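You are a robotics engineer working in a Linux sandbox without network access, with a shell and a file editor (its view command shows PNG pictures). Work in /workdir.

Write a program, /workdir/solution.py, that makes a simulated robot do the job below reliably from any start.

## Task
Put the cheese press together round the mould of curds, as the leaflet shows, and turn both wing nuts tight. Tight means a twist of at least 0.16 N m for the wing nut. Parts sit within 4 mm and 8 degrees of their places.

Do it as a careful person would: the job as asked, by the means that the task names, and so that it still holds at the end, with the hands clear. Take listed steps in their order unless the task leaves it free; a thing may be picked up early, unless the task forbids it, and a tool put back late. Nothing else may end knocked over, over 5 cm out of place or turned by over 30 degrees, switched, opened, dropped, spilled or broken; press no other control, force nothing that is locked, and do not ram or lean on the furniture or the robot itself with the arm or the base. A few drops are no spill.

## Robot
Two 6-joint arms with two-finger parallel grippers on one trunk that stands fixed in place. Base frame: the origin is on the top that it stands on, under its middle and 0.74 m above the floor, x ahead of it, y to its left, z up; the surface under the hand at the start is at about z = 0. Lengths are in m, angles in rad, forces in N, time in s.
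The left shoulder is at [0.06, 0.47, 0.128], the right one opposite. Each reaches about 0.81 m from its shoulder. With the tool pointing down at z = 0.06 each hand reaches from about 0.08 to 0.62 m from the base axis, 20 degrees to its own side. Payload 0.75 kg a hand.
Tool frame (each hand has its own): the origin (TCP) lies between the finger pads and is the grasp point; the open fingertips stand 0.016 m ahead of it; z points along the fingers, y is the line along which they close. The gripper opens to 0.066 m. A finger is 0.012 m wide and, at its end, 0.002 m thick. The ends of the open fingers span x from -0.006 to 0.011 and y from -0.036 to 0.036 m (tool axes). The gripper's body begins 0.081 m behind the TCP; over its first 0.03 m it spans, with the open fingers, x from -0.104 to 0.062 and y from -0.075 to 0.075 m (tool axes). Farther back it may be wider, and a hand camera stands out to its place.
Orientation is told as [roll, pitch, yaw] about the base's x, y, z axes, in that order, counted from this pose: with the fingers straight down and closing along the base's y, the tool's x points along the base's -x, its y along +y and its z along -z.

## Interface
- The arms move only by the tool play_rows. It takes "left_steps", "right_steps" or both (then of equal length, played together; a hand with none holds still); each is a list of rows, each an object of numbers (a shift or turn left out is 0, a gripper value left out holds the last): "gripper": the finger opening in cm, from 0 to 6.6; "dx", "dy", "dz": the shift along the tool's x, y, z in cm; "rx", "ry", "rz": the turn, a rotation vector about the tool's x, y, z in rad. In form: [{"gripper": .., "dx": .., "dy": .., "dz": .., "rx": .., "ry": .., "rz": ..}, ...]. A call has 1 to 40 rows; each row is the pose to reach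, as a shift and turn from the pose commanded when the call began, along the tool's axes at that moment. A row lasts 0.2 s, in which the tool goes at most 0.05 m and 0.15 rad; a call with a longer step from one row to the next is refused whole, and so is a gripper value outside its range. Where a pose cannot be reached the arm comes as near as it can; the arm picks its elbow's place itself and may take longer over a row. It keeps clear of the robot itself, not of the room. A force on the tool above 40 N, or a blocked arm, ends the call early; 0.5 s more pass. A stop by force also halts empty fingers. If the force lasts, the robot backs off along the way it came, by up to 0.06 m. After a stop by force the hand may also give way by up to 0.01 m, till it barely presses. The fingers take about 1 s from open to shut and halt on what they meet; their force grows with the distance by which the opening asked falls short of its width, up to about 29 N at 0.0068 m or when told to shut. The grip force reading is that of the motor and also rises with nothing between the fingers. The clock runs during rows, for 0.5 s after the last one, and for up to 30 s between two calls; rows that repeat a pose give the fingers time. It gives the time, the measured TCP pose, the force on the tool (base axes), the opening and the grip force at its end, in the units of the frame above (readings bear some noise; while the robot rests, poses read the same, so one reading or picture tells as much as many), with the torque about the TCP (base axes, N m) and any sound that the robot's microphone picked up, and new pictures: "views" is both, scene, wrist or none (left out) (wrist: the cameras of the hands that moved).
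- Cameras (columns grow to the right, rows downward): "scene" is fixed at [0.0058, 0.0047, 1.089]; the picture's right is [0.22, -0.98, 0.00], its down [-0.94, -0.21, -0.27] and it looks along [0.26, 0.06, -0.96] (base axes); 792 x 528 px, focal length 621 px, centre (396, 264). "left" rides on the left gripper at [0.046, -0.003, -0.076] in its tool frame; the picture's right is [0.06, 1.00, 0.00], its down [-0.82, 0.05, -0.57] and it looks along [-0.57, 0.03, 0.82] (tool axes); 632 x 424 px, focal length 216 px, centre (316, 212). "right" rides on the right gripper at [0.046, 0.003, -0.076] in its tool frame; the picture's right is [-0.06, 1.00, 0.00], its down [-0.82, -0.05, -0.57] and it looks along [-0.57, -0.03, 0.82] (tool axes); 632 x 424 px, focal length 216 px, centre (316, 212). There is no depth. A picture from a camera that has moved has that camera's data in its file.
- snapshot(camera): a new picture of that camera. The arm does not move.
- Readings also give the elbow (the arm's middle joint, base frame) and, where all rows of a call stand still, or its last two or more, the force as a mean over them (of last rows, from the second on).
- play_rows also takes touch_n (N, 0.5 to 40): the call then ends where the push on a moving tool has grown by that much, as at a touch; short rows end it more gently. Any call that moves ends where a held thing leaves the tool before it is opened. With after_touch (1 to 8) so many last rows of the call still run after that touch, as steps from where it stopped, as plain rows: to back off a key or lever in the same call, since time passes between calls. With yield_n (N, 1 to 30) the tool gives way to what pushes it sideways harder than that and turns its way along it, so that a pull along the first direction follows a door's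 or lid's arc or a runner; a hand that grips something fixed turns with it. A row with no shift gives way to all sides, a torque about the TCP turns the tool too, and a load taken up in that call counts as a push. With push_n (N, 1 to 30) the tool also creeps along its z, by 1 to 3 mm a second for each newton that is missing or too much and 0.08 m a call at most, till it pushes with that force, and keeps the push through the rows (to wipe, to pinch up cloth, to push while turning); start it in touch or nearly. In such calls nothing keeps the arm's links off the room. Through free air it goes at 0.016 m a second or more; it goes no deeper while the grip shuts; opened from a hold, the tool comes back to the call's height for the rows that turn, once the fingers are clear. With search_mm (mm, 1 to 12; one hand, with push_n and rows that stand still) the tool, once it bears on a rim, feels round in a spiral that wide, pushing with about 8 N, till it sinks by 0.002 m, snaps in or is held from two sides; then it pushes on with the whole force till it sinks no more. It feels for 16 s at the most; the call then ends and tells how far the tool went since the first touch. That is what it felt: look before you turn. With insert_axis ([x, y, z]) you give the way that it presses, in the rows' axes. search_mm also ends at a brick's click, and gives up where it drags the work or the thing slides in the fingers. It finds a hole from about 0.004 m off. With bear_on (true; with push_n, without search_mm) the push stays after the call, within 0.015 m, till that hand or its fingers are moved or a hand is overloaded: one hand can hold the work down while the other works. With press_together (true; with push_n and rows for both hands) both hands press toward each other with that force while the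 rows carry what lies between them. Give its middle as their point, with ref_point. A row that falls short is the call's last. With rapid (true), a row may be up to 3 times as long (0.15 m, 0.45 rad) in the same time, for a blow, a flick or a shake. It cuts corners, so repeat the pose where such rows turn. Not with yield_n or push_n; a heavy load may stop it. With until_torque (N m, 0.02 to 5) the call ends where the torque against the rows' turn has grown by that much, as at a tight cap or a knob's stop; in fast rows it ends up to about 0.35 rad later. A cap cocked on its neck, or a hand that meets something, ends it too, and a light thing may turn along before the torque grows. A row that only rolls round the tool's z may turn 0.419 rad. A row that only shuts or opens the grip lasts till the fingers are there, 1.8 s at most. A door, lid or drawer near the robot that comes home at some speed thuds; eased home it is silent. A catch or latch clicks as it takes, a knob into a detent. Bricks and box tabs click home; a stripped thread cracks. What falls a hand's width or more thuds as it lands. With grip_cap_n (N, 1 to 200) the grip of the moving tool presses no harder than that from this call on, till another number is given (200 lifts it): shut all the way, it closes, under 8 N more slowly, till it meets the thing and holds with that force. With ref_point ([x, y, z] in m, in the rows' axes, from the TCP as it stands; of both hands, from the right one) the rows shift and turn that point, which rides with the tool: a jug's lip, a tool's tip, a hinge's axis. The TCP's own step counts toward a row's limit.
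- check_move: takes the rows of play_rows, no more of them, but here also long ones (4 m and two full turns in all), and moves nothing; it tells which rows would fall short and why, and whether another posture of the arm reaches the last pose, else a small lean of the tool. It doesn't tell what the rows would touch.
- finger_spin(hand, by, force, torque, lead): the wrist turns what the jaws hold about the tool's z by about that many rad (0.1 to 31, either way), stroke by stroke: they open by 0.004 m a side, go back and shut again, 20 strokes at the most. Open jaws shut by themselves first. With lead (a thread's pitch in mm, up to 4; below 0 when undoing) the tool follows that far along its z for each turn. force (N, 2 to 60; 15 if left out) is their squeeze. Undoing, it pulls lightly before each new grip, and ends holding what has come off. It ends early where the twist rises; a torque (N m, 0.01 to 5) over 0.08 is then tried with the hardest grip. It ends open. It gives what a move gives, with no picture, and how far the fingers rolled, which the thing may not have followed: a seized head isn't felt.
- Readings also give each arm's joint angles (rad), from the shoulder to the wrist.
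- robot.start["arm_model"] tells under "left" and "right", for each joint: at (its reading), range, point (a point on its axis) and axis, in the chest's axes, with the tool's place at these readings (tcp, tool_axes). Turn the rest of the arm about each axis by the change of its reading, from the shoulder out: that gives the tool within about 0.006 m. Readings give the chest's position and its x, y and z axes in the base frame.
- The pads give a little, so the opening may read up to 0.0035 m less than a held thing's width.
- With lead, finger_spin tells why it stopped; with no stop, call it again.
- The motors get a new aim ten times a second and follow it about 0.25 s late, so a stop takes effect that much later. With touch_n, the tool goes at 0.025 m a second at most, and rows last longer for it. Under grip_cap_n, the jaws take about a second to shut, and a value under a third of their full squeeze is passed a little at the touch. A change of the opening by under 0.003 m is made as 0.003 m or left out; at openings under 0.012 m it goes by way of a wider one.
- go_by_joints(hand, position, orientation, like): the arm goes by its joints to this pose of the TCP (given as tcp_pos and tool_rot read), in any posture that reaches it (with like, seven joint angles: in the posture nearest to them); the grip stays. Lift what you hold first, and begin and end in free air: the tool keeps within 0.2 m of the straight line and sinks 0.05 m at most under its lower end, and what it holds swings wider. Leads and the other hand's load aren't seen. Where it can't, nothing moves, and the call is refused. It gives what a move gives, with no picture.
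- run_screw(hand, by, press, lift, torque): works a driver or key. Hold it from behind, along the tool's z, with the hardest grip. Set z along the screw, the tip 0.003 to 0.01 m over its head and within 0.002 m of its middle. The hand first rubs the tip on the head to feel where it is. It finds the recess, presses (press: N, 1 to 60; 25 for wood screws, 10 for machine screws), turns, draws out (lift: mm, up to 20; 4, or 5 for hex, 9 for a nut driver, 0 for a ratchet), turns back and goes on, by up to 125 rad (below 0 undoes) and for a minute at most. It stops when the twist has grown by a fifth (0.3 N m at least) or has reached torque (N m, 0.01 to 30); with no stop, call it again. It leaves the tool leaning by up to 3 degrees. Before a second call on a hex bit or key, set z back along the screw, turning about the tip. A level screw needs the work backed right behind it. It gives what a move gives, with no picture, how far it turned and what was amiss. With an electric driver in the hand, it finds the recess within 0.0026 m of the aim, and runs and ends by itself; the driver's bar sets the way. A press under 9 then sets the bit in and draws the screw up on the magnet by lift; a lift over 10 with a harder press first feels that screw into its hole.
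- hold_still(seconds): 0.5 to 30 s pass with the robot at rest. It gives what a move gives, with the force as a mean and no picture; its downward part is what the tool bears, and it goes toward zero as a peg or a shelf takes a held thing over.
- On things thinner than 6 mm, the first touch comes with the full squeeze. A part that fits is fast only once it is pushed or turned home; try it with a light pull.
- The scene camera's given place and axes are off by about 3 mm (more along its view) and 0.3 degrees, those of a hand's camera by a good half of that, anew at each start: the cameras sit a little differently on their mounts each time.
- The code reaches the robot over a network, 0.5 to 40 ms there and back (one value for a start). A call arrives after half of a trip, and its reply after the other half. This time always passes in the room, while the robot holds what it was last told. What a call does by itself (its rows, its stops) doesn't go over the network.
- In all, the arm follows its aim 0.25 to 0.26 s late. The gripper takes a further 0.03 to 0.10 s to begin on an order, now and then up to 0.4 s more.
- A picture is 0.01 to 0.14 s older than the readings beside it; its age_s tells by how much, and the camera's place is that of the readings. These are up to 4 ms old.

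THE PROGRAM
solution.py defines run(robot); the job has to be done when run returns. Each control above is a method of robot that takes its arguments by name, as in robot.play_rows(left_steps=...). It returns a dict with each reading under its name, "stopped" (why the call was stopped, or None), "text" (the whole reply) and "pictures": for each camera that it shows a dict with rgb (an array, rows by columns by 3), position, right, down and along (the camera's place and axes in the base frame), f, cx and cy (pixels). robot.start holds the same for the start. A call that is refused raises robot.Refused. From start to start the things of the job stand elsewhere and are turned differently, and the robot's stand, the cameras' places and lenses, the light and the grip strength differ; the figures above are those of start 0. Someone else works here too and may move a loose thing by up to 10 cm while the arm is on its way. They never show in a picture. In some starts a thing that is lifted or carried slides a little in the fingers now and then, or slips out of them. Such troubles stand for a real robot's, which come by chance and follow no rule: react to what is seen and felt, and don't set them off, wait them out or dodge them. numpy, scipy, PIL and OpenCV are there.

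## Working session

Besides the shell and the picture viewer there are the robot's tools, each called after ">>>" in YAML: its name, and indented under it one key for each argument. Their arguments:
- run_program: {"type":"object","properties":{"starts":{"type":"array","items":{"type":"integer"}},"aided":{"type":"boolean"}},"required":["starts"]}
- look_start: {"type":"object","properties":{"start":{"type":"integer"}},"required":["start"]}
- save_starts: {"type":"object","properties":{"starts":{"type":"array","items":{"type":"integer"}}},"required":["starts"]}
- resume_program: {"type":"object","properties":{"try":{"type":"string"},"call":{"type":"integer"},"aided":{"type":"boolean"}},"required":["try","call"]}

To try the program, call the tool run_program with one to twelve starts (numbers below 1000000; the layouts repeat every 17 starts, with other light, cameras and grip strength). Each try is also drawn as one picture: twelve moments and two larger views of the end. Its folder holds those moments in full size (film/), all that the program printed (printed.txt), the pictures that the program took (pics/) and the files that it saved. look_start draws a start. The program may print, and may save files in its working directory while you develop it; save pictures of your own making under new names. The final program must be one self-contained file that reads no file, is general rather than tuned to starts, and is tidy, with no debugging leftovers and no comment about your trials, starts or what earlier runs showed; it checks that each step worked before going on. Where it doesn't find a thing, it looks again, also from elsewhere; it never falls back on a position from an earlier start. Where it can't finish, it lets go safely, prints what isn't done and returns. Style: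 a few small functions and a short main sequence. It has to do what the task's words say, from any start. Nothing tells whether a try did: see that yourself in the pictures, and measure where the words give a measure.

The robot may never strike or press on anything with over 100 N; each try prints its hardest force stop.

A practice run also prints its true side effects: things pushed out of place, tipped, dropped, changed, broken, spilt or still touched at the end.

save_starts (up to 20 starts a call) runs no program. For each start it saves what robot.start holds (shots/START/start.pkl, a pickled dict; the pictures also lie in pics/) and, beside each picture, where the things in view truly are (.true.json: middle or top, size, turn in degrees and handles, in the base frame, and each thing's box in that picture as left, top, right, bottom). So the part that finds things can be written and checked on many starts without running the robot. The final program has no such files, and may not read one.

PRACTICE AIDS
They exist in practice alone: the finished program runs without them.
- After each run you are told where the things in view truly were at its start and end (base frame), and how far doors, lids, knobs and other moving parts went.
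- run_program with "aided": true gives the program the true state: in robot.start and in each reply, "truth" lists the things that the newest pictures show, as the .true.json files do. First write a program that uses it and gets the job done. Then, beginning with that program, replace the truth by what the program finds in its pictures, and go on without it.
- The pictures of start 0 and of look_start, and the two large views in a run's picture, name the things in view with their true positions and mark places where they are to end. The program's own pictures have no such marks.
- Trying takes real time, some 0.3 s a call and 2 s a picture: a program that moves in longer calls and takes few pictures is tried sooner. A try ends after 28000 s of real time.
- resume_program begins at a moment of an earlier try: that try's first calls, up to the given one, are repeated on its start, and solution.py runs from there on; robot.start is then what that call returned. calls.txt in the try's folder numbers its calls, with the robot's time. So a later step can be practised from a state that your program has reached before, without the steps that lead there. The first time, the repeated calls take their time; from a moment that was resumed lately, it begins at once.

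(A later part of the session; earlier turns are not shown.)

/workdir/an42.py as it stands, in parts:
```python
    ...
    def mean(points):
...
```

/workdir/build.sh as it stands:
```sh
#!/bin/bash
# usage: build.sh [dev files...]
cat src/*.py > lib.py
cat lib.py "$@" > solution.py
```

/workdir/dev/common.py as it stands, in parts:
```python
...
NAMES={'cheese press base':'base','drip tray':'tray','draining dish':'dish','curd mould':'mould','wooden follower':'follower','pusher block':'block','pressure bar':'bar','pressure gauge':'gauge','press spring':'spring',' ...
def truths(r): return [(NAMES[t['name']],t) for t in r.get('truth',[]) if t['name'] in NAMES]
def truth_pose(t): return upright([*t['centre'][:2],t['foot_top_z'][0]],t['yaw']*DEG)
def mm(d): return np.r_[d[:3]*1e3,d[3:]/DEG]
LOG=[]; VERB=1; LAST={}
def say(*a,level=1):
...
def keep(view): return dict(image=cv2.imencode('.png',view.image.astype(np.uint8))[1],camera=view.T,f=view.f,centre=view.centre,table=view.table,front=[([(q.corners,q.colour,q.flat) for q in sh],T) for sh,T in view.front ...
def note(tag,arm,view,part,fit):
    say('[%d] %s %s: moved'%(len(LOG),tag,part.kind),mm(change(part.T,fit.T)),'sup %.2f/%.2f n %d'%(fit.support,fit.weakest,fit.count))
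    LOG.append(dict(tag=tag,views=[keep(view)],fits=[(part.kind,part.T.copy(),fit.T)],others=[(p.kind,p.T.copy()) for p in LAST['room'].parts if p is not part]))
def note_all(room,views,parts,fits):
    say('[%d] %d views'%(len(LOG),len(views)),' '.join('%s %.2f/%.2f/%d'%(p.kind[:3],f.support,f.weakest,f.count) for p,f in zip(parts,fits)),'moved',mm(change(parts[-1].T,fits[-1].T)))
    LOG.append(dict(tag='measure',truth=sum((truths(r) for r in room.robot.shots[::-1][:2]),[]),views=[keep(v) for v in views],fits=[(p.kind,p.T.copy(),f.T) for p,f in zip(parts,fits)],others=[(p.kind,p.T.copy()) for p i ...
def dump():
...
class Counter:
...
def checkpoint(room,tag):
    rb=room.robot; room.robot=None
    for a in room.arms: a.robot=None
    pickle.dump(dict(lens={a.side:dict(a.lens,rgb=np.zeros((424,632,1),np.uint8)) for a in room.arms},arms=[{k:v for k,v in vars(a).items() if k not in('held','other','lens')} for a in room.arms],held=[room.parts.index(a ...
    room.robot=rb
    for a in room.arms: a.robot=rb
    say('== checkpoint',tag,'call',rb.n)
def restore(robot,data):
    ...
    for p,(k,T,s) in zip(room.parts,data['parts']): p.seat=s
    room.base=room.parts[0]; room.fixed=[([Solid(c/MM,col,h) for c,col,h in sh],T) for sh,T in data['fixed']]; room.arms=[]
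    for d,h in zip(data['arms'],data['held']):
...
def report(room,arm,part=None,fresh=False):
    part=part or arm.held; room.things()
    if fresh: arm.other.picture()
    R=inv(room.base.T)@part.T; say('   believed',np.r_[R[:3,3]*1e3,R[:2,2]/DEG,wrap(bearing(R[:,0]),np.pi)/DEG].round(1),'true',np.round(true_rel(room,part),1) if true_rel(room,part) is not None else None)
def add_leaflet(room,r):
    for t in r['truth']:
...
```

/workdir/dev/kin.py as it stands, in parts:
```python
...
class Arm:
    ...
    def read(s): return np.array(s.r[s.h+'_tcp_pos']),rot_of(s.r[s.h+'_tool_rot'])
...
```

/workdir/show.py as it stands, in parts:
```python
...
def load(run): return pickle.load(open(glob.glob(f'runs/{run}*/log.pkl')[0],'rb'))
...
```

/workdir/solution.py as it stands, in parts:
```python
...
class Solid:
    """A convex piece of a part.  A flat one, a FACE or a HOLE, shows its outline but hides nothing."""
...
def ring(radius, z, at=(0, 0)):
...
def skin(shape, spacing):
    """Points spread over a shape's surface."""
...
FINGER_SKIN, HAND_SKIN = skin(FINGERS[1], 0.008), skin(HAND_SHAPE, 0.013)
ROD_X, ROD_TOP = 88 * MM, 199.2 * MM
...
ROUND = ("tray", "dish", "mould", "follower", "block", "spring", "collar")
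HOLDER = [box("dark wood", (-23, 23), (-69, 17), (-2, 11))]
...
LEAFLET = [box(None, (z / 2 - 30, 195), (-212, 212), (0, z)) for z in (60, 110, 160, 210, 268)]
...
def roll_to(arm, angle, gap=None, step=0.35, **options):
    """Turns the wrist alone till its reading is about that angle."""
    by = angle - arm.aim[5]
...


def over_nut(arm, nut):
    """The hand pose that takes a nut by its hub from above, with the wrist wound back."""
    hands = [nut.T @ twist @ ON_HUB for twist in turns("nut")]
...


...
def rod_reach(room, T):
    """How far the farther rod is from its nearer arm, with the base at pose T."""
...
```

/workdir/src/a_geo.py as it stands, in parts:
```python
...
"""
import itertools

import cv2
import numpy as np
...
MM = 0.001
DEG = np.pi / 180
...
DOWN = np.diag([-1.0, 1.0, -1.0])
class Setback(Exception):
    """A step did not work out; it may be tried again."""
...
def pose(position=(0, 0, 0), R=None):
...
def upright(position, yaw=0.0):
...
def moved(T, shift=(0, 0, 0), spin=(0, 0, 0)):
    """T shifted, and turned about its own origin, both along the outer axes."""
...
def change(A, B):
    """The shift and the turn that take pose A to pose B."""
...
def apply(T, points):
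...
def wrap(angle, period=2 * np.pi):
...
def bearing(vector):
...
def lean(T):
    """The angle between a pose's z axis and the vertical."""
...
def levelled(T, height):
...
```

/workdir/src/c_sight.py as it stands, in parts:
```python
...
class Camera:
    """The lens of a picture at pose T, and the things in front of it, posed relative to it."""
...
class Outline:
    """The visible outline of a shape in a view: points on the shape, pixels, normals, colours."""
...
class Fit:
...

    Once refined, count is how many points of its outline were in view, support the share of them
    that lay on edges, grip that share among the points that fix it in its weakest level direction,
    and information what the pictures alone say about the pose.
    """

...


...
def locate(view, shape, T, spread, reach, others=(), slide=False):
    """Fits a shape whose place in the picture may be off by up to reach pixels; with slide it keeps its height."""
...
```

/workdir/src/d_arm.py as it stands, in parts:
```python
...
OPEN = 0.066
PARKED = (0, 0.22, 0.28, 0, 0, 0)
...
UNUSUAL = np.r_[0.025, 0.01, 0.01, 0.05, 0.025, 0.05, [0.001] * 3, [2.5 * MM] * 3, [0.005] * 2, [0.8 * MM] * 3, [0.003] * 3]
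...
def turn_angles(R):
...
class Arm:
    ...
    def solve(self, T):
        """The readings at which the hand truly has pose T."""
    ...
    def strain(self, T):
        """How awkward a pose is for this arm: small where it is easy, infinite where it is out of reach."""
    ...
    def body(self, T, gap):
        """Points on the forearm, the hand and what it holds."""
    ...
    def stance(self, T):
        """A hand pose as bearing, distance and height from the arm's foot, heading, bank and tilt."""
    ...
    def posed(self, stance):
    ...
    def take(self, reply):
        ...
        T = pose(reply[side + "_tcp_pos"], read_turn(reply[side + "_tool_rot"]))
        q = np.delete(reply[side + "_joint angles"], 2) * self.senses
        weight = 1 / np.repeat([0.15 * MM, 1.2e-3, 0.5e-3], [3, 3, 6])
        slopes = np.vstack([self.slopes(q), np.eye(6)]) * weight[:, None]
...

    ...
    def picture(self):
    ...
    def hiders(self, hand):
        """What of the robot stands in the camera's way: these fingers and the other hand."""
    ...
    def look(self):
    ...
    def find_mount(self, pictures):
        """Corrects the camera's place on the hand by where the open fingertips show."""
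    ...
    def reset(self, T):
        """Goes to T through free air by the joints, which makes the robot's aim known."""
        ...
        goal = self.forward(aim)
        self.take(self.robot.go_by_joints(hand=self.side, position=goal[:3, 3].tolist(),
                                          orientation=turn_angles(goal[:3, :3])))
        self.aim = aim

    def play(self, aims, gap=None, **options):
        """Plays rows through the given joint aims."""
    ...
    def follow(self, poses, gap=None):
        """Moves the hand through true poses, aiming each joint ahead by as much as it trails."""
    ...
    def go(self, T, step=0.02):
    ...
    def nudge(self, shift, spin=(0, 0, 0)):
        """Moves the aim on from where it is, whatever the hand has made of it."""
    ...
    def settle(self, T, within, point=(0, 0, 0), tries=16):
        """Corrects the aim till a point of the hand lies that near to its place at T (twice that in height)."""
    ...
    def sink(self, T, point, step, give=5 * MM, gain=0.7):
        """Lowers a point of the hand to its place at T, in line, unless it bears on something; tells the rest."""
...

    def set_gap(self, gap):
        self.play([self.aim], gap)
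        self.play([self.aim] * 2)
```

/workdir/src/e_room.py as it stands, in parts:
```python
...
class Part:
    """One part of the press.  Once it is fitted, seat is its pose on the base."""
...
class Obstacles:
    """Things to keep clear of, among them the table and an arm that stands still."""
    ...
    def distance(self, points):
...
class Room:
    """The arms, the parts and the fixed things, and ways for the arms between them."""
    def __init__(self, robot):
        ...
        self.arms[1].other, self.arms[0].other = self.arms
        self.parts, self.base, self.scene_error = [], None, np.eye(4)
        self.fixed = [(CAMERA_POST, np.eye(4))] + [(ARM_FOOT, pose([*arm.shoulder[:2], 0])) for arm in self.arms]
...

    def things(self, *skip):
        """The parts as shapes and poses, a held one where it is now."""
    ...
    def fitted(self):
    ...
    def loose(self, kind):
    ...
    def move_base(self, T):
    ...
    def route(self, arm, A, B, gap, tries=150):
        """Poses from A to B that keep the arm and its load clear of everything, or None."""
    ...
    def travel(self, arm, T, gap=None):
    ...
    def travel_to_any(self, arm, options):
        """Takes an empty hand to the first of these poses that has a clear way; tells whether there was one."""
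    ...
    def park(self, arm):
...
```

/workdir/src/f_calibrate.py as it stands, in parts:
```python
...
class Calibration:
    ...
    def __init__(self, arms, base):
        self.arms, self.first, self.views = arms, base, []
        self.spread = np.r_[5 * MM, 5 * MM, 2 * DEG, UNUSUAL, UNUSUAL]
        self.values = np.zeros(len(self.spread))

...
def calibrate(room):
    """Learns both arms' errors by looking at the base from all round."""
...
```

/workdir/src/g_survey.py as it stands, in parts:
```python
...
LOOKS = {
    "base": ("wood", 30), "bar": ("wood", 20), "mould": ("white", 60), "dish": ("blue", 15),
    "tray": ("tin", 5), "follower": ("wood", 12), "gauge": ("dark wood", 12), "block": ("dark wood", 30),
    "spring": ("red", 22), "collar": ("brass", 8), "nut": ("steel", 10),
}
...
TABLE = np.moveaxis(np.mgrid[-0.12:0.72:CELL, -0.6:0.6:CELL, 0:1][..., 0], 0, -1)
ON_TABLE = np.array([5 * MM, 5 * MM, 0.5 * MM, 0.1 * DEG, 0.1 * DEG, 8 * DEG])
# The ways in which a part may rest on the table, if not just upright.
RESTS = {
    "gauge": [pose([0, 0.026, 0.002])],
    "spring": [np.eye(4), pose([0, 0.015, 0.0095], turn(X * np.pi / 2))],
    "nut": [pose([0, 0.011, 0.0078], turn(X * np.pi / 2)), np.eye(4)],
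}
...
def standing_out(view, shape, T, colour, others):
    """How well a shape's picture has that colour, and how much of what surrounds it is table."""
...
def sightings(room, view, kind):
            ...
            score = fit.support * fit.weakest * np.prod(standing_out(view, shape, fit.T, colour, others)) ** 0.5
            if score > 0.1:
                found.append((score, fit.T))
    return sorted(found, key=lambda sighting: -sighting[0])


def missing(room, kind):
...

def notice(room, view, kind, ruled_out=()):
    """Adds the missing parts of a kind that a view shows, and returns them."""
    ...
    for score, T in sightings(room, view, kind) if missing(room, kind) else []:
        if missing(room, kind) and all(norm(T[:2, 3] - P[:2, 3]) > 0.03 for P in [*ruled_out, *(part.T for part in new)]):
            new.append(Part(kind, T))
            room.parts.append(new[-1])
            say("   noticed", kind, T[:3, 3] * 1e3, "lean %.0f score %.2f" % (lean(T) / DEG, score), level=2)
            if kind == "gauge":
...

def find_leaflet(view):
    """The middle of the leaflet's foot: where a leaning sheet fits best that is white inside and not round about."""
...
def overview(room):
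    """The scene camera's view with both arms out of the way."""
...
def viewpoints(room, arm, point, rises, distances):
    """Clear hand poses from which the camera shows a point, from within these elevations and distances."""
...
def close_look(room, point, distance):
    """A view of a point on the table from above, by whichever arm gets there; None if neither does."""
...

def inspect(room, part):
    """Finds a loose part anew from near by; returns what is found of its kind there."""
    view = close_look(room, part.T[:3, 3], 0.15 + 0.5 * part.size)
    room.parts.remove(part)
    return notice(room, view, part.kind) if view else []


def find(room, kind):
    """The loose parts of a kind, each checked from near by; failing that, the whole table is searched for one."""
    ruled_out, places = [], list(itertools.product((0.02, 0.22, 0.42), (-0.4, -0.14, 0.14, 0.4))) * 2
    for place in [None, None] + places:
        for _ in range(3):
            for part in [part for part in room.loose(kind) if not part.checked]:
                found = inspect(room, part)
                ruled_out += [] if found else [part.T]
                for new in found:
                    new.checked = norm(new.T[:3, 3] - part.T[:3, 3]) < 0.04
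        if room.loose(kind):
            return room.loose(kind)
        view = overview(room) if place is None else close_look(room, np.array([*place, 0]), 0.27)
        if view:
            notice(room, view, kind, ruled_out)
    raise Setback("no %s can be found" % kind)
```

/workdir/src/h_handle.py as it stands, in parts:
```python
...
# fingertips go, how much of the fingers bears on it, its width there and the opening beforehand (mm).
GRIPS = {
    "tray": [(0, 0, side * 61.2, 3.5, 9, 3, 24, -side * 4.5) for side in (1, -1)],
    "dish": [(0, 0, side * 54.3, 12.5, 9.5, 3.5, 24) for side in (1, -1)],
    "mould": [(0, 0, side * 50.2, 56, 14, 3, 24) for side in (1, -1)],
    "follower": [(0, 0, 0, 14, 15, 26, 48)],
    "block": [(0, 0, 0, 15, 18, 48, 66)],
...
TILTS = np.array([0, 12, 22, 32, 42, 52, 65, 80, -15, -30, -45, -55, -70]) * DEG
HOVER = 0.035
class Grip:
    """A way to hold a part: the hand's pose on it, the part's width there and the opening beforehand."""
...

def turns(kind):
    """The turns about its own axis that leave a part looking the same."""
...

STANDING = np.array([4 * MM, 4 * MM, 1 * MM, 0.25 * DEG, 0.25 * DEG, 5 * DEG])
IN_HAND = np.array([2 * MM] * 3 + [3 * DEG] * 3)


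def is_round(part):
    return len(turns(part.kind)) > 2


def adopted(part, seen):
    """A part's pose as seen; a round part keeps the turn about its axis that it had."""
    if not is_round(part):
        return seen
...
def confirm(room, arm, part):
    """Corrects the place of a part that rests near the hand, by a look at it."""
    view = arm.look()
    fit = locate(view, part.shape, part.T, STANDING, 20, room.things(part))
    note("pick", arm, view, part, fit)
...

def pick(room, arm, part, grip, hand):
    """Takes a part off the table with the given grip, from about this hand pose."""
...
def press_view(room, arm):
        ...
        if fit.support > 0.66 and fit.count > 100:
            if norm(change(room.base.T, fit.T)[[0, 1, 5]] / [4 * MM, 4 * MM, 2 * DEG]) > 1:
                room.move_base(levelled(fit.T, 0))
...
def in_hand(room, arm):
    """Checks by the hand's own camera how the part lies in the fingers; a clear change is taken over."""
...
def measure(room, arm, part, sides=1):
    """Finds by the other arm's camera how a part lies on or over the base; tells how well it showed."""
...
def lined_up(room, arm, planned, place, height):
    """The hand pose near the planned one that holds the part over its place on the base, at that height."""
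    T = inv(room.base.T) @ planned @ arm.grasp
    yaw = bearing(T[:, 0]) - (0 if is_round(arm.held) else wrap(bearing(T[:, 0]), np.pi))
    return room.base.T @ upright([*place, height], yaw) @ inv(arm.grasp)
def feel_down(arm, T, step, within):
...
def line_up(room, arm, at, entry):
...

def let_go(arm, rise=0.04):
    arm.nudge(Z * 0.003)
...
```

```bash
cd /workdir && python - <<'E'
# ---- arm
s=open('src/d_arm.py').read()
s=s.replace('''        q = np.delete(reply[side + "_joint angles"], 2) * self.senses
''','''        self.joints = list(reply[side + "_joint angles"])
        q = np.delete(self.joints, 2) * self.senses
''')
s=s.replace('''position=goal[:3, 3].tolist(),
                                          orientation=turn_angles(goal[:3, :3])))''','''position=goal[:3, 3].tolist(),
                                          orientation=turn_angles(goal[:3, :3]), like=self.joints))''')
s=s.replace('''    def set_gap(self, gap):
        self.play([self.aim], gap)
        self.play([self.aim] * 2)
''','''    def set_gap(self, gap):
        self.play([self.aim], gap)
        self.play([self.aim] * 2)

    def relax(self):
        """Takes off what the arm presses or pulls with."""
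        self.follow([self.hand])
''')
open('src/d_arm.py','w').write(s)

# ---- survey
s=open('src/g_survey.py').read()
s=s.replace("ON_TABLE = np.array([5 * MM, 5 * MM, 0.5 * MM, 0.1 * DEG, 0.1 * DEG, 8 * DEG])","ON_TABLE = np.array([5 * MM, 5 * MM, 1 * MM, 0.25 * DEG, 0.25 * DEG, 7 * DEG])")
s=s.replace('''            if score > 0.1:
                found.append((score, fit.T))
''','''            found.append((score, fit.T))
''')
s=s.replace('def notice(room, view, kind, ruled_out=()):','def notice(room, view, kind, least=0.1, ruled_out=()):')
s=s.replace('''        if missing(room, kind) and all(norm(T[:2, 3] - P[:2, 3]) > 0.03 for P in [*ruled_out, *(part.T for part in new)]):''',
'''        apart = all(norm(T[:2, 3] - P[:2, 3]) > 0.035 for P in [*ruled_out, *(part.T for part in new)])
        if score > least and apart and missing(room, kind):''')
s=s.replace('''say("   noticed", kind, T[:3, 3] * 1e3, "lean %.0f score %.2f" % (lean(T) / DEG, score), level=2)''','''note_seen(room, view, new[-1], score)''')
a=s.index('def inspect')
s=s[:a]+'''def inspect(room, part):
    """Finds a loose part anew from near by; returns what is found of its kind there."""
    view = close_look(room, part.T[:3, 3], 0.15 + 0.5 * part.size)
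    room.parts.remove(part)
    return notice(room, view, part.kind, 0.3) if view else []


def find(room, kind):
    """The loose parts of a kind, each checked from near by; failing that, the whole table is searched for one."""
    ruled_out, places = [], list(itertools.product((0.02, 0.22, 0.42), (-0.4, -0.14, 0.14, 0.4))) * 2
    for place in [None, None] + places:
        for _ in range(3):
            for part in [part for part in room.loose(kind) if not part.checked]:
                found = inspect(room, part)
                ruled_out += [] if found else [part.T]
                for new in found:
                    new.checked = norm(new.T[:3, 3] - part.T[:3, 3]) < 0.04
        if room.loose(kind):
            return room.loose(kind)
        if place is None:
            notice(room, overview(room), kind, ruled_out=ruled_out)
        elif view := close_look(room, np.array([*place, 0]), 0.27):
            notice(room, view, kind, 0.2)
    raise Setback("no %s can be found" % kind)


def find_press(room, view, T):
    """The pose of the base, with all that is fitted on it, in a view; it may have been moved from pose T."""
    press = [Solid(apply(part.seat, solid.corners) / MM, solid.colour, solid.flat) for part in room.fitted() for solid in part.shape]
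    for reach, yaws in ((0, [0]), (90, range(-84, 91, 12))):
        fits = [locate(view, press, moved(T, spin=Z * yaw * DEG), ON_TABLE, reach, slide=True) for yaw in yaws]
        best = max(fits, key=lambda fit: fit.support * fit.weakest)
        say("   press in scene", mm(change(T, best.T)), "%.2f/%.2f" % (best.support, best.weakest), level=2)
        if best.weakest > 0.4:
            return levelled(best.T, 0)
    raise Setback("the base cannot be found")


def has_moved(A, B):
    return norm(change(A, B)[[0, 1, 5]] / [4 * MM, 4 * MM, 2 * DEG]) > 1


def look_round(room):
    """Checks from above that all things are where they were, and finds those that are not."""
    view = overview(room)
    if room.base and has_moved(room.base.T, T := find_press(room, view, room.base.T)):
        room.move_base(T)
    for kind in LOOKS:
        for part in room.loose(kind):
            part.checked = False
            if standing_out(view, part.shape, part.T, "table", ())[0] > 0.55:
                room.parts.remove(part)
        notice(room, view, kind)


def survey(room):
    """Finds the leaflet and the parts, and calibrates the arms and the scene camera on the base."""
    room.parts, room.base = [], None
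    room.fixed = [thing for thing in room.fixed if thing[0] is not LEAFLET] + [(LEAFLET, find_leaflet(overview(room)))]
    look_round(room)
    room.base, = room.loose("base") or find(room, "base")
    room.base.seat = np.eye(4)
    room.base.T = before = find_press(room, overview(room), room.base.T)
    calibrate(room)
    if has_moved(before, find_press(room, overview(room), before)):
        raise Setback("the base was moved while the arms were being calibrated")
    room.scene_error = room.base.T @ inv(before)
    room.parts = [room.base]


'''
open('src/g_survey.py','w').write(s)

s=open('src/f_calibrate.py').read()
s=s.replace("np.r_[5 * MM, 5 * MM, 2 * DEG, UNUSUAL","np.r_[6 * MM, 6 * MM, 1 * DEG, UNUSUAL")
open('src/f_calibrate.py','w').write(s)
s=open('src/c_sight.py').read()
s=s.replace("that lay on edges, grip that share","that lay on edges, weakest that share")
open('src/c_sight.py','w').write(s)

# ---- handling
s=open('src/h_handle.py').read()
a=s.index('def turns(kind)'); b=s.index('STANDING = ')
s=s[:a]+'''GRIPS = {kind: [Grip(tilt, *numbers) for tilt in TILTS for numbers in ways] for kind, ways in GRIP_PLACES.items()}
Carry = namedtuple("Carry", "cost arm grip start end")


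def turns(kind, fitted=False):
    """The turns about its own axis that make no difference to a loose or a fitted part."""
    step = 15 if kind in ROUND or (kind == "nut" and fitted) else 180
    return [upright([0, 0, 0], angle * DEG) for angle in range(0, 360, step)]


def best_hold(arm, obstacles, hands, opening, rise):
    """The cost of the best of some hand poses from which the hand can also rise that far, and that pose."""
    strains = [max(arm.strain(hand), arm.strain(moved(hand, Z * rise))) for hand in hands]
    best = (np.inf, None)
    for n in np.argsort(strains):
        if strains[n] >= best[0]:
            break
        bodies = [arm.body(moved(hands[n], Z * rise * share), opening) for share in (0, 0.5, 1)]
        bulk = [body[:len(HAND_SKIN)] for body in bodies]
        room = min(*map(obstacles.distance, bulk), bulk[0][:, 2].min())
        cost = strains[n] + 0.01 / max(room, 1e-6)
        if room > 0.005 and cost < best[0] and bodies[0][:, 2].min() > 0 and min(map(obstacles.distance, bodies)) > 0.0015:
            best = (cost, hands[n])
    return best


def holds(room, part, T, rise=HOVER, fitted=False, among=None):
    """For each arm and grip that can hold a part at pose T, the cost and the hand's pose."""
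    nest = [p for p in room.parts if fitted and (part.kind, p.kind) in (("dish", "tray"), ("follower", "mould"))]
    obstacles, found = Obstacles(room.fixed + room.things(part, *nest), table=False), {}
    for arm, grip in itertools.product(room.arms, GRIPS[part.kind]) if among is None else among:
        cost, hand = best_hold(arm, obstacles, [T @ twist @ grip.T for twist in turns(part.kind, fitted)], grip.opening, rise)
        if hand is not None:
            found[arm, grip] = cost + grip.cost / 2 + room.failed.count((arm, grip)), hand
    return found


def carries(starts, ends):
    """The ways to carry a part between two places, given its holds at both; the best first."""
    found = [Carry(starts[key][0] + 1.5 * ends[key][0], *key, starts[key][1], ends[key][1]) for key in starts if key in ends]
    return sorted(found, key=lambda carry: carry.cost)


def free_places(room, part):
    """Poses in which a part may rest on the table, well clear of everything."""
    obstacles = Obstacles(room.fixed + room.things(part), table=False)
    rests = RESTS.get(part.kind, [np.eye(4)]) if part.kind != "gauge" else []
    for rest in rests * 1500:
        x, y, yaw = room.random.uniform([0.05, -0.45, -np.pi], [0.5, 0.45, np.pi])
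        T = upright([x, y, 0], yaw) @ rest
        if obstacles.distance(apply(T, part.skin)) > 0.035:
            yield T


def relays(room, part, starts, ends):
    """Carries to free places on the table from which a part can go on with another grip or arm; the best first."""
    found = []
    for T in itertools.islice(free_places(room, part), 150):
        middle = holds(room, part, T, among={**starts, **ends})
        for there, on in zip(carries(starts, middle)[:1], carries(middle, ends)):
            found.append(there._replace(cost=there.cost + on.cost + 2 * (part.kind == "nut" and lean(T) == 0)))
        if len(found) == 10:
            break
    return sorted(found, key=lambda carry: carry.cost)


def has_way(room, part, carry, rise):
    """Whether the arm can get to a part and carry it on."""
    arm, above = carry.arm, moved(carry.start, Z * HOVER)
    if not room.route(arm, arm.hand, above, carry.grip.opening):
        return False
    arm.held, arm.grasp, before = part, inv(carry.start) @ part.T, part.T
    way = room.route(arm, above, moved(carry.end, Z * rise), carry.grip.width)
    arm.held, part.T = None, before
    return bool(way)


'''+s[b:]
s=s.replace('''GRIPS = {
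    "tray"''','''GRIP_PLACES = {
    "tray"''')
s=s.replace('''STANDING = np.array([4 * MM, 4 * MM, 1 * MM, 0.25 * DEG, 0.25 * DEG, 5 * DEG])
''','').replace("part.T, STANDING, 20","part.T, ON_TABLE, 20")
s=s.replace('''def is_round(part):
    return len(turns(part.kind)) > 2


''','').replace("if not is_round(part):","if part.kind not in ROUND:")
a=s.index('def pick('); b=s.index('SHAKE = ')
s=s[:a]+'''def pick(room, part, carry):
    """Takes a part off the table."""
    arm, grip, on_part = carry.arm, carry.grip, inv(part.T) @ carry.start
    room.park(arm.other)
    room.travel(arm, moved(carry.start, Z * HOVER), grip.opening)
    confirm(room, arm, part)
    arm.go(moved(part.T @ on_part, Z * 0.02))
    arm.settle(moved(part.T @ on_part, Z * 0.018), 1.2 * MM)
    confirm(room, arm, part)
    hand = part.T @ on_part
    arm.settle(moved(hand, Z * 0.016), 1.2 * MM)
    if arm.sink(hand, (0, 0, 0), 3 * MM, give=8 * MM) > 4 * MM:
        raise Setback("the fingers do not get round the %s" % part.kind)
    arm.settle(hand, 0.7 * MM, tries=6)
    say("at grasp", mm(change(arm.hand, hand)), level=2)
    arm.grasp = inv(arm.hand) @ part.T
    arm.grasp[1, 3] = inv(on_part)[1, 3]
    arm.set_gap(0.0)
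    check_grip(arm, grip.width, part.kind)
    arm.held, arm.origin = part, part.T
    arm.go(moved(arm.hand, Z * HOVER), 0.01)
    check_grip(arm, grip.width, part.kind)
    in_hand(room, arm)


def check_grip(arm, width, name):
    say("gap", arm.gap, width, level=2)
    if not -0.005 < arm.gap - width < 0.004:
        raise Setback("the %s is not in the fingers as it should be" % name)


def let_go(arm):
    """Opens the fingers and takes them up and away."""
    arm.relax()
    arm.held = None
    arm.set_gap(min(OPEN, arm.gap + 0.014))
    arm.go(moved(arm.hand, Z * HOVER), 0.01)


def set_down(room, arm, T):
    """Puts the held part down on the table at pose T."""
    part, hand = arm.held, T @ inv(arm.grasp)
    room.travel(arm, moved(hand, Z * HOVER))
    arm.go(moved(hand, Z * 0.015))
    arm.settle(moved(hand, Z * 0.012), 1.5 * MM, arm.grasp[:3, 3])
    arm.sink(moved(hand, -Z * 0.005), arm.grasp[:3, 3], 2 * MM)
    part.T, part.checked = T, False
    let_go(arm)


# ---------------------------------------------------------------- fitting a part

def lookout(room, arm, part, avoid=None):
    """Moves an arm to where its camera shows well a part on or over the press, from another side than avoid."""
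    point, near, options = apply(part.T, part.skin.mean(0)) - 0.01 * Z, 0.12 + 0.6 * part.size, []
    for T in viewpoints(room, arm, point, (0.15, 0.95), (near, near + 0.14)):
        camera = Camera(arm.lens, T @ arm.mount, arm.hiders(T))
        apart = 1 if avoid is None else abs(np.sin(bearing(point - camera.T[:3, 3]) - bearing(point - avoid)))
        if apart > 0.6:
            counts = [len(Outline(camera, p.shape, p.T, room.things(p)).points) for p in (part, room.base)]
            options.append((counts[0] * np.sqrt(counts[1] * apart), T))
            if len(options) == 24:
                break
    return room.travel_to_any(arm, [T for _, T in sorted(options, key=lambda option: -option[0])[:6]])


'''+s[b:]
s=s.replace("if norm(change(room.base.T, fit.T)[[0, 1, 5]] / [4 * MM, 4 * MM, 2 * DEG]) > 1:","if has_moved(room.base.T, fit.T):")
s=s.replace("(0 if is_round(arm.held) else wrap(bearing(T[:, 0]), np.pi))","(wrap(bearing(T[:, 0]), np.pi) if arm.held.kind in (\"bar\", \"gauge\") else 0)")
a=s.index('def let_go(arm, rise')
s=s[:a]+'''def sits(room, part, seat):
    """Whether a part lies at its seat on the base."""
    T = inv(room.base.T) @ part.T
    return norm(T[:2, 3] - seat[:2, 3]) < 3.5 * MM and abs(T[2, 3] - seat[2, 3]) < 3.5 * MM and lean(T) < 5 * DEG


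def lower(room, arm, at, step):
    """Lowers the lined-up part through its guide onto its seat; tells whether it got there."""
    return (feel_down(arm, at(step.entry - 0.004), 1.5 * MM, 1.5 * MM)
            and feel_down(arm, at(step.seat[2, 3] - 0.008, step.seat), 4 * MM, 0.011))


def rises(arm, height):
    """Tries to lift the hand by that much; tells how far it went."""
    start = arm.hand
    arm.go(moved(start, Z * height))
    return arm.hand[2, 3] - start[2, 3]


def catch_thread(room, arm, at, step):
    """Sets the lined-up nut on its rod, here and there, till a light pull shows that the thread holds it."""
    point, shortfall = arm.grasp[:3, 3], 0.008 - rises(arm, 0.008)
    say("shortfall", shortfall * 1e3)
    for shift in [np.zeros(3), *ring(1.6, 0)[::4] * MM]:
        arm.sink(moved(at(step.entry + 0.003), shift), point, 3 * MM)
        arm.settle(moved(at(step.entry + 0.003), shift), 0.4 * MM, point)
        left = arm.sink(moved(at(step.entry - 0.008), shift), point, 1 * MM)
        report(room, arm, fresh=True)
        rose = rises(arm, 0.0055 + shortfall)
        say("peck", shift * 1e3, "left %.1f rose %.1f" % (left * 1e3, rose * 1e3), arm.force)
        if left > 2 * MM and rose < 2.5 * MM:
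            arm.sink(moved(arm.hand, -Z * 0.004), (0, 0, 0), 2 * MM, give=0)
            return True
        arm.go(moved(arm.hand, Z * 0.004))
    return False


def insert(room, arm, planned, step):
    """Brings the held part to its seat, lets go of it there and checks that it stays."""
    part, guide = arm.held, next(part for part in room.fitted() if part.kind == step.guide)

    def at(height, place=None):
        return lined_up(room, arm, planned, (guide.seat @ step.seat if place is None else place)[:2, 3], height)

    room.travel(arm, at(step.entry + HOVER))
    lookout(room, arm.other, part)
    measure(room, arm, part)
    report(room, arm)
    for _ in range(3):
        line_up(room, arm, at, step.entry)
        arrived = (catch_thread if part.kind == "nut" else lower)(room, arm, at, step)
        measure(room, arm, part)
        report(room, arm)
        if arrived and (part.kind == "nut" or sits(room, part, step.seat)):
            break
        arm.go(moved(arm.hand, Z * (step.entry + 0.025 - part.T[2, 3])), 0.01)
    else:
        raise Setback("the %s does not go in" % part.kind)
    settled = levelled(inv(room.base.T) @ part.T, step.seat[2, 3])
    part.T = room.base.T @ moved(settled, step.seat[:3, 3] - settled[:3, 3])
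    let_go(arm)
    shown = measure(room, arm, part, sides=2)
    report(room, arm, part)
    if shown < 0.4 or not sits(room, part, step.seat):
        raise Setback("the %s does not sit in its place" % part.kind)
    part.seat = levelled(inv(room.base.T) @ part.T, step.seat[2, 3])
    room.move_base(room.base.T)


'''
open('src/h_handle.py','w').write(s)

s=open('src/a_geo.py').read()
s=s.replace("import itertools\n","import itertools\nfrom collections import namedtuple\n")
open('src/a_geo.py','w').write(s)
s=open('src/e_room.py').read()
s=s.replace("self.parts, self.base, self.scene_error = [], None, np.eye(4)","self.parts, self.base, self.scene_error, self.failed = [], None, np.eye(4), []")
open('src/e_room.py','w').write(s)
E
cat > src/i_nuts.py <<'E'
# ---------------------------------------------------------------- turning the wing nuts

ON_HUB = pose([0, 0, 0.0195], DOWN)
ON_ROD = np.array([2 * MM, 2 * MM, 0.3 * MM, 0.3 * DEG, 0.3 * DEG, 10 * DEG])
PITCH, HUB, WIDE = 1.25 * MM, 15.4 * MM, 0.056
ROLL_END, OVER = 1.6, 0.027


def roll_to(arm, angle, gap=None, step=0.35, **options):
    """Turns the wrist alone till its reading is about that angle."""
    by = angle - arm.aim[5]
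    count = int(abs(by) / step) + 1
    arm.play([arm.aim + np.eye(6)[5] * by * (k + 1) / count for k in range(count)], gap, **options)


def over_nut(arm, nut):
    """The hand pose that takes a nut by its hub from above, with the wrist wound back."""
    hands = [nut.T @ twist @ ON_HUB for twist in turns("nut")]
    return min(hands, key=lambda T: abs(arm.solve(T)[5] - (ROLL_END - np.pi + 0.4)))


def see_nut(room, arm, nut):
    """The nut's pose by a look from the hand over it."""
    view = arm.look()
    fits = [locate(view, nut.shape, moved(nut.T, spin=Z * yaw * DEG), ON_ROD, 0, room.things(nut)) for yaw in (0, -25, 25)]
    fit = max(fits, key=lambda fit: fit.support)
    note("nut", arm, view, nut, fit, level=2)
    if fit.support < 0.45:
        raise Setback("a wing nut does not show where it should be")
    return levelled(fit.T, nut.T[2, 3])


def centre_on(room, arm, nut):
    """Finds the nut from two opposite sides, so that the errors of the two looks cancel."""
    start, first = arm.aim[5], see_nut(room, arm, nut)
    roll_to(arm, start + np.pi)
    half = change(first, see_nut(room, arm, nut)) / 2
    roll_to(arm, start)
    nut.T = moved(first, half[:3], half[3:])


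E
cat > src/k_main.py <<'E'
# ---------------------------------------------------------------- the job

Step = namedtuple("Step", "kind guide seat entry")
# The leaflet's order: each part, what guides it, where it sits on the base (x, z) and the height from which it is guided (mm).
STEPS = [[Step(kind, guide, pose([x * MM, 0, z * MM]), entry * MM) for x in xs] for kind, guide, xs, z, entry in (
    ("tray", "base", [0], 30, 38), ("dish", "base", [0], 33, 43), ("mould", "dish", [0], 38, 55),
    ("follower", "mould", [0], 86, 108), ("block", "follower", [0], 98, 116), ("bar", "base", [0], 132, 199.2),
    ("gauge", "bar", [0], 140, 152), ("spring", "base", [88, -88], 152, 199.2),
    ("collar", "base", [88, -88], 182, 199.2), ("nut", "base", [88, -88], 198, 199.2))]


def is_done(room, step):
    return any(part.kind == step.kind and norm(part.seat[:2, 3] - step.seat[:2, 3]) < 0.03 for part in room.fitted())


def choose(room, steps):
    """Pairs the loose parts with the open steps; returns the easiest pair and the part's holds at both places."""
    parts = find(room, steps[0].kind)
    starts = {part: holds(room, part, part.T) for part in parts}
    ends = [holds(room, parts[0], room.base.T @ step.seat, step.entry - step.seat[2, 3] + HOVER, True) for step in steps]

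    def cost(pair):
        return min([carry.cost for carry in carries(starts[pair[0]], ends[pair[1]])] + [30])

    pairings = [list(zip(parts, order)) for order in itertools.permutations(range(len(steps)), len(parts))]
    part, n = min(min(pairings, key=lambda pairs: sum(map(cost, pairs))), key=cost)
    return part, steps[n], starts[part], ends[n]


def fit_parts(room, steps):
    """Fits the parts of one kind; one that no grip takes all the way is first put down elsewhere."""
    for _ in range(3 * len(steps)):
        if not (steps := [step for step in steps if not is_done(room, step)]):
            return
        look_round(room)
        part, step, starts, ends = choose(room, steps)
        rise = step.entry - step.seat[2, 3] + HOVER
        direct = next((carry for carry in carries(starts, ends)[:8] if has_way(room, part, carry, rise)), None)
        carry = direct or next((carry for carry in relays(room, part, starts, ends) if has_way(room, part, carry, HOVER)), None)
        if not carry:
            break
        note_plan(part, carry, direct)
        rest = carry.end @ inv(carry.start) @ part.T
        room.failed.append((carry.arm, carry.grip))
        pick(room, part, carry)
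        if direct:
            insert(room, carry.arm, carry.end, step)
        else:
            set_down(room, carry.arm, rest)
        room.failed.pop()
        checkpoint(room, part.kind)
    raise Setback("no way is found to bring the %s to its place" % steps[0].kind)


def get_ready(room):
    """Lifts both hands out of the way and finds where their cameras sit."""
    for arm in room.arms:
        arm.nudge(Z * 0.05)
        arm.reset(arm.posed(PARKED))
        arm.find_mount([arm.lens, arm.picture()])


def make_safe(room):
    """Draws the hands back from whatever they were doing, and puts back a part that is still held."""
    for arm in room.arms:
        part = arm.held
        if part and arm.gap > 1.2 * MM:
            over_press = norm((part.T - room.base.T)[:2, 3]) < 0.11
            arm.nudge(Z * max(ROD_TOP + 0.03 - part.T[2, 3] if over_press else 0, 0.02))
            arm.reset(arm.hand)
            room.park(arm.other)
            set_down(room, arm, arm.origin)
        elif norm(arm.hand[:3, 3] - arm.posed(PARKED)[:3, 3]) > 0.03:
            arm.held = None
            arm.set_gap(min(OPEN, arm.gap + 0.014))
            arm.nudge(Z * 0.015 - 0.03 * arm.hand[:3, 2])
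            arm.reset(arm.hand)


def persist(room, action, *arguments):
    """Tries an action till it works, six times at most."""
    for attempt in range(6):
        try:
            if attempt:
                make_safe(room)
            return action(room, *arguments)
        except (Setback, room.robot.Refused) as setback:
            print("Setback:", setback)
            note_setback(room)
    raise Setback("it went wrong again and again")

E
cat >> dev/common.py <<'E'
def truth_near(room,kind,T):
    C=[t for r in room.robot.shots[::-1][:1] for n,t in truths(r) if n==kind]
    if not C: return 'unseen'
    c=apply(T,[0,0,.011*(kind=='nut')]); t=min(C,key=lambda t:norm(np.array(t['centre'][:2])-c[:2])); return '%.0f'%(norm(np.array(t['centre'][:2])-c[:2])*1e3)
def note_seen(room,view,part,score):
    near=view.f<400; d=truth_near(room,part.kind,part.T)
    say('[%d] %s %s'%(len(LOG),'near' if near else 'scene',part.kind),(part.T[:2,3]*1e3).round(),'lean %.0f score %.2f off %s'%(lean(part.T)/DEG,score,d),level=1 if score<.4+.1*near or d=='unseen' or int(d)>15 else 2)
    if near: LOG.append(dict(tag='seen',views=[keep(view)],fits=[(part.kind,part.T.copy(),part.T.copy())],others=[(p.kind,p.T.copy()) for p in room.parts if p is not part]))
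def note_plan(part,c,direct):
    say('##',part.kind,c.arm.side,'cost %.1f'%c.cost,'pick',np.degrees(c.arm.stance(c.start)[3:]).round(),'put',np.degrees(c.arm.stance(c.end)[3:]).round(),'' if direct else 'RELAY')
def note_setback(room):
    print('   call',room.robot.n,'log',len(LOG)); LAST.setdefault('all',[]).append('SETBACK call %d'%room.robot.n)
    LAST['setbacks']=LAST.get('setbacks',0)+1
    if LAST['setbacks']>LAST.get('limit',3): raise SystemError('too many setbacks')
E
python - <<'E'
s=open('/workdir/dev/common.py').read()
s=s.replace("def note(tag,arm,view,part,fit):","def note(tag,arm,view,part,fit,level=2):").replace("(fit.support,fit.weakest,fit.count))\n","(fit.support,fit.weakest,fit.count),level=level if fit.weakest>.5 else 1)\n",1)
s=s.replace("'moved',mm(change(parts[-1].T,fits[-1].T)))","'moved',mm(change(parts[-1].T,fits[-1].T)),level=2 if fits[-1].weakest>.5 else 1)")
s=s.replace("for a in room.arms],held=","for a in room.arms],scene_error=room.scene_error,held=").replace("if k not in('held','other','lens')","if k not in('held','other','lens')")
s=s.replace("fixed=[([(s.corners,s.colour,s.flat) for s in sh],T) for sh,T in room.fixed]","fixed=[([k for k in('CAMERA_POST','ARM_FOOT','HOLDER','LEAFLET') if globals()[k] is sh][0],T) for sh,T in room.fixed]")
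s=s.replace("room.fixed=[([Solid(c/MM,col,h) for c,col,h in sh],T) for sh,T in data['fixed']]","room.fixed=[(globals()[sh],T) for sh,T in data['fixed']]; room.failed=[]; room.scene_error=data['scene_error']")
s=s.replace("say('== checkpoint',tag,'call',rb.n)","say('== %s call %d cpu %.0f'%(tag,rb.n,time.process_time()))")
import re
s=re.sub(r"STEPS=\[.*\n","",s)
s=s.replace("    if fresh: arm.other.picture()\n","    if fresh: arm.other.picture()\n    if not room.robot.shots or 'truth' not in room.robot.shots[-1]: return\n")
open('/workdir/dev/common.py','w').write(s)
E
cat > dev/e12.py <<'E'
def run(robot):
    robot=Counter(robot)
    try:
        if 'STATE' in globals(): robot.n=CALL0; room=restore(robot,STATE)
        else: room=LAST['room']=Room(robot); get_ready(room); persist(room,survey); say('scene error',mm(change(np.eye(4),room.scene_error))); checkpoint(room,'surveyed')
        for steps in STEPS: persist(room,fit_parts,steps)
    finally: dump()
E
./build.sh dev/common.py dev/e12.py && python -m pyflakes solution.py 2>&1 | head; python -c "import solution"; cat > t2.py <<'E'
from solution import *
import solution
from lay import things
import sys
from multiprocessing import Pool
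class Fake:
    def __init__(s,start): s.start=start
def room_of(s):
    room=Room(Fake(pickle.load(open(f'shots/{s}/start.pkl','rb')))); tr=things(s)+things(s+17)
    for t in tr:
        if t['name'] in NAMES and not any(p.kind==NAMES[t['name']] and norm(p.T[:2,3]-t['centre'][:2])<.03 for p in room.parts):
            T=truth_pose(t); n=NAMES[t['name']]
            if n=='nut': T=T@RESTS['nut'][0]
            room.parts.append(Part(n,T))
            if n=='gauge': room.fixed.append((HOLDER,T))
    add_leaflet(room,dict(truth=[t for t in tr if t['name']=='leaflet'][:1]))
    room.base=[p for p in room.parts if p.kind=='base'][0]; room.base.seat=np.eye(4)
    for a in room.arms: a.q=a.solve(a.posed(PARKED))
    return room
def job(s):
    room=room_of(s); out=[]; t0=time.time()
    solution.find=lambda room,kind: room.loose(kind); solution.look_round=lambda r:0; solution.checkpoint=lambda *a:0
    solution.note_plan=lambda part,c,d: out.append('%s:%s%.0f/%.0f%s'%(part.kind[:3],c.arm.side[0],c.arm.stance(c.end)[5]/DEG,c.cost,'' if d else 'RELAY'))
    def pick(room,part,c): c.arm.h=part
    def insert(room,arm,end,step): arm.h.seat=step.seat; room.move_base(room.base.T)
    def set_down(room,arm,T): arm.h.T=T
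    solution.pick,solution.insert,solution.set_down=pick,insert,set_down
    for steps in STEPS:
        try: fit_parts(room,steps)
        except Exception as e: out.append('FAIL %r'%e)
    return '%d %s | %.2f %.0fs'%(s,' '.join(out),rod_reach(room,room.base.T),time.time()-t0)
if __name__=='__main__':
    for r in Pool(2).map(job,list(map(int,sys.argv[1:])) or range(17)): print(r)
E
time python t2.py
```

```text
python3.13: No module named pyflakes
0 tra:l0/2 dis:l0/2 mou:r32/3 fol:r42/3 blo:l42/4 bar:l22/4 gau:l22/3 spr:r32/3 spr:l32/3 col:l12/2 col:l32/3 nut:l65/5 nut:r-55/5 | 0.59 12s
1 tra:l32/4 dis:r12/3 mou:r22/3 fol:r12/3 blo:r12/4 bar:r22/5 gau:l80/7 spr:r22/2 spr:l42/3 col:r22/2 col:l42/3 nut:r52/4 nut:l52/4 | 0.64 11s
2 tra:l12/2 dis:r12/3 mou:r0/2 fol:r0/2 blo:r12/3 bar:r12/5 gau:l32/3 spr:r12/2 spr:l22/3 col:r0/2 col:l22/3 nut:l-55/4 nut:r-70/7 | 0.53 14s
3 tra:l0/2 dis:l0/2 mou:r22/2 fol:r12/3 blo:r12/3 bar:l12/4 gau:l12/2 spr:l22/3 spr:r22/3 col:r22/2 col:l22/3 nut:l52/4 nut:r52/4 | 0.55 14s
4 tra:l0/2 dis:l0/2 mou:r22/3 fol:l32/4 blo:r42/4 bar:l12/4 gau:l22/3 spr:l12/2 spr:r22/3 col:l12/2 col:r22/2 FAIL Setback('no way is found to bring the nut to its place') | 0.52 15s
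5 tra:l0/2 dis:l0/2 mou:r12/2 fol:l12/3 blo:r12/3 bar:l12/3 gau:l22/2 spr:l12/2 spr:r12/2 col:l12/2 col:r12/2 nut:r52/4 nut:l52/4 | 0.45 13s
6 tra:l12/3 dis:r12/3 mou:r22/2 fol:r12/3 blo:r12/3 bar:r22/5 gau:l42/4 spr:l32/3 spr:r42/3 col:l32/3 col:r32/3 nut:l52/4 FAIL Setback('no way is found to bring the nut to its place') | 0.61 15s
7 tra:l12/2 dis:l12/3 mou:r22/2 fol:r12/3 blo:r12/2 bar:r12/3 gau:l32/3 spr:l22/3 spr:r22/3 col:r12/2 col:l22/2 nut:r52/3 nut:l52/4 | 0.53 12s
8 tra:l0/2 dis:l0/3 mou:r0/2 fol:r12/3 blo:r0/3 bar:r0/4 gau:l32/3 spr:r22/3 spr:l22/3 col:l22/3 col:r22/3 nut:l52/4 FAIL Setback('no way is found to bring the nut to its place') | 0.53 17s
9 tra:l12/3 dis:r12/2 mou:r12/2 fol:r12/3 blo:r12/3 bar:r22/5 gau:l52/4 spr:r12/2 spr:l52/5 col:l42/3 col:r42/4 FAIL Setback('no way is found to bring the nut to its place') | 0.63 14s
10 tra:l0/2 dis:l0/2 mou:r22/3 fol:r42/3 blo:r42/3 bar:l22/5 gau:l22/3 spr:r32/3 spr:l32/3 col:l32/3 col:r32/3 nut:r52/4 nut:l52/4 | 0.60 12s
11 tra:l0/2 dis:l32/3 mou:r12/3 fol:r12/3 blo:r12/3 bar:r22/5 gau:l32/3 spr:r12/2 spr:l42/3 col:r12/2 col:l32/3 nut:l52/4 FAIL Setback('no way is found to bring the nut to its place') | 0.62 16s
12 tra:l0/2 dis:l0/2 mou:l22/3 fol:r42/4 blo:r42/4 bar:l-15/4 gau:l22/3 spr:l12/2 spr:l32/3 col:l12/2 col:l42/3 nut:l52/4 nut:r65/5 | 0.60 12s
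13 tra:l0/2 dis:l0/2 mou:r12/2 fol:r12/3 blo:r12/3 bar:l22/5 gau:l12/2 spr:r12/2 spr:l22/2 col:l0/2 col:r12/2 nut:r52/3 FAIL Setback('no way is found to bring the nut to its place') | 0.45 18s
14 tra:l0/2 dis:l0/2 mou:r12/2 fol:r12/3 blo:r12/3 bar:r12/4 gau:l12/2 spr:r12/2 spr:l32/4 col:l0/2 col:r12/2 nut:l65/5 FAIL Setback('no way is found to bring the nut to its place') | 0.44 20s
15 tra:l0/2 dis:l0/2 mou:r12/3 fol:r12/3 blo:r12/4 bar:r22/5 FAIL IndexError('list index out of range') spr:l12/2 spr:r22/2 col:r12/2 col:l22/2 nut:r52/4 FAIL Setback('no way is found to bring the nut to its place') | 0.50 16s
16 tra:l0/2 dis:l0/2 mou:r22/2 fol:r12/3 blo:r12/3 bar:l22/5 gau:l22/3 spr:l12/2 spr:r22/3 col:l12/2 col:r12/2 nut:l52/3 nut:r65/4 | 0.47 12s
real	2m17.122s
user	4m7.725s
sys	0m0.404s
```

```bash
cd /workdir && cat > t3.py <<'E'
from t2 import *
def job(s):
    room=room_of(s); out=[]
    for steps in STEPS[:-1]:
        for st,p in zip(steps,room.loose(steps[0].kind)): p.seat=st.seat
    room.move_base(room.base.T)
    f=lambda H:' '.join('%s%d'%(a.side[0],TILTS[GRIPS['nut'].index(g)]/DEG) for a,g in H)
    for p in room.loose('nut'): out.append('%d nut %s yaw %.0f: %s'%(s,p.T[:2,3].round(2),bearing(p.T[:,2])/DEG,f(holds(room,p,p.T))))
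    for st in STEPS[-1]: out.append('   end '+f(holds(room,p,room.base.T@st.seat,.036,True)))
    return '\n'.join(out)
if __name__=='__main__':
    for r in Pool(2).map(job,[4,6,8,9,11,13,14,15]): print(r)
E
python t3.py
```

```text
4 nut [0.19 0.35] yaw 72: 
4 nut [ 0.11 -0.06] yaw -147: 
   end l32 l42 l52 l65 l80 l-29 l-45 l-55 l-70 r12 r22 r32 r42 r52 r65 r80 r-14 r-29 r-45 r-55 r-70
   end l0 l12 l22 l32 l42 l52 l65 l80 l-14 l-29 l-45 l-55 l-70 r52 r65 r80 r-45 r-55 r-70
6 nut [0.   0.12] yaw 49: l52 l65 l80 l-45 l-55 l-70
6 nut [0.25 0.01] yaw 14: 
   end l52 l65 l80 l-45 l-55 l-70 r32 r42 r52 r65 r80 r-29 r-45 r-55 r-70
   end l22 l32 l42 l52 l65 l80 l-29 l-45 l-55 l-70 r12 r22 r32 r42 r52 r65 r80 r-14 r-29 r-45 r-55 r-70
8 nut [0.17 0.1 ] yaw 49: l52 l65 l80 l-45 l-55 l-70
8 nut [ 0.18 -0.41] yaw -78: 
   end l22 l32 l42 l52 l65 l80 l-14 l-29 l-45 l-55 l-70 r0 r12 r22 r32 r42 r52 r65 r80 r-14 r-29 r-45 r-55 r-70
   end l42 l52 l65 l80 l-45 l-55 l-70 r12 r22 r32 r42 r52 r65 r80 r-14 r-29 r-45 r-55 r-70
9 nut [0.46 0.29] yaw 148: 
9 nut [ 0.18 -0.32] yaw -73: 
   end l52 l65 l80 l-55 l-70 r42 r52 r65 r80 r-45 r-55 r-70
   end l32 l42 l52 l65 l80 l-45 l-55 l-70 r0 r12 r22 r32 r42 r52 r65 r80 r-14 r-29 r-45 r-55 r-70
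11 nut [ 0.16 -0.04] yaw 58: l52 l65 l80 l-45 l-55 l-70 r52 r65 r80 r-55 r-70
11 nut [ 0.11 -0.29] yaw -47: 
   end l32 l42 l52 l65 l80 l-29 l-45 l-55 l-70 r42 r52 r65 r80 r-45 r-55 r-70
   end l42 l52 l65 l80 l-45 l-55 l-70 r0 r12 r22 r32 r42 r52 r65 r80 r-14 r-29 r-45 r-55 r-70
13 nut [0.12 0.31] yaw 105: 
13 nut [ 0.24 -0.33] yaw -42: r52 r65 r80 r-45 r-55 r-70
   end l22 l32 l42 l52 l65 l80 l-14 l-29 l-45 l-55 l-70 r0 r12 r22 r32 r42 r52 r65 r80 r-14 r-29 r-45 r-55 r-70
   end l0 l12 l22 l32 l42 l52 l65 l80 l-14 l-29 l-45 l-55 l-70 r32 r42 r52 r65 r-29 r-45 r-55
14 nut [0.09 0.22] yaw 5: l65 l80 l-70
14 nut [ 0.2  -0.36] yaw -106: 
   end l12 l22 l32 l42 l52 l65 l80 l-14 l-29 l-45 l-55 l-70 r0 r12 r22 r32 r42 r52 r65 r80 r-14 r-29 r-45 r-55 r-70
   end l0 l12 l22 l32 l42 l52 l65 l80 l-14 l-29 l-45 l-55 l-70 r32 r42 r52 r65 r80 r-29 r-45 r-55
15 nut [0.5  0.17] yaw 70: 
15 nut [ 0.07 -0.07] yaw -27: l80 r52 r65 r80 r-45 r-55
   end l42 l52 l65 l80 l-45 l-55 l-70 r12 r22 r32 r42 r52 r65 r80 r-14 r-29 r-45 r-55 r-70
   end l0 l12 l22 l32 l42 l52 l65 l80 l-14 l-29 l-45 l-55 l-70 r42 r52 r65 r80 r-45 r-55 r-70
```

```bash
cd /workdir && sed -i 's/^TILTS = .*/TILTS = np.array([0, 12, 22, 32, 42, 52, 65, 78, 90, 110, -15, -30, -45, -55, -70, -90, -110]) * DEG/' src/h_handle.py && ./build.sh dev/common.py dev/e12.py && python t3.py | grep nut; python t2.py 4 6 8 9 11 13 14 15 | sed 's/.*col:[^ ]* //'
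```

```text
4 nut [0.19 0.35] yaw 72: l110 l-110
4 nut [ 0.11 -0.06] yaw -147: l110 l-110 r110 r-110
6 nut [0.   0.12] yaw 49: l52 l65 l78 l90 l-45 l-55 l-70
6 nut [0.25 0.01] yaw 14: l110 l-110 r110 r-110
8 nut [0.17 0.1 ] yaw 49: l52 l65 l78 l90 l110 l-45 l-55 l-70 l-90 l-110 r110 r-110
8 nut [ 0.18 -0.41] yaw -78: 
9 nut [0.46 0.29] yaw 148: l-110
9 nut [ 0.18 -0.32] yaw -73: r90 r110 r-90 r-110
11 nut [ 0.16 -0.04] yaw 58: l52 l65 l78 l90 l110 l-45 l-55 l-70 l-90 l-110 r52 r65 r78 r90 r110 r-55 r-70 r-90 r-110
11 nut [ 0.11 -0.29] yaw -47: r90 r110 r-90 r-110
13 nut [0.12 0.31] yaw 105: l-90 l-110
13 nut [ 0.24 -0.33] yaw -42: r52 r65 r78 r90 r110 r-45 r-55 r-70 r-90 r-110
14 nut [0.09 0.22] yaw 5: l65 l78 l90 l110 l-70 l-90 l-110
14 nut [ 0.2  -0.36] yaw -106: r90 r110 r-90 r-110
15 nut [0.5  0.17] yaw 70: l110 l-90
15 nut [ 0.07 -0.07] yaw -27: l78 l90 r52 r65 r78 r90 r-45 r-55
nut:r-110/9 nut:l-110/9 | 0.52 23s
nut:l52/4 nut:r110/9 | 0.61 17s
nut:l52/4 FAIL Setback('no way is found to bring the nut to its place') | 0.53 22s
nut:r-90/7 nut:l-110/9 | 0.63 15s
nut:l52/4 nut:r-90/7 | 0.62 14s
nut:r52/3 nut:l-90/8 | 0.45 17s
nut:l65/5 nut:r-90/7 | 0.44 23s
nut:r52/4 nut:l110/9 | 0.50 20s
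```

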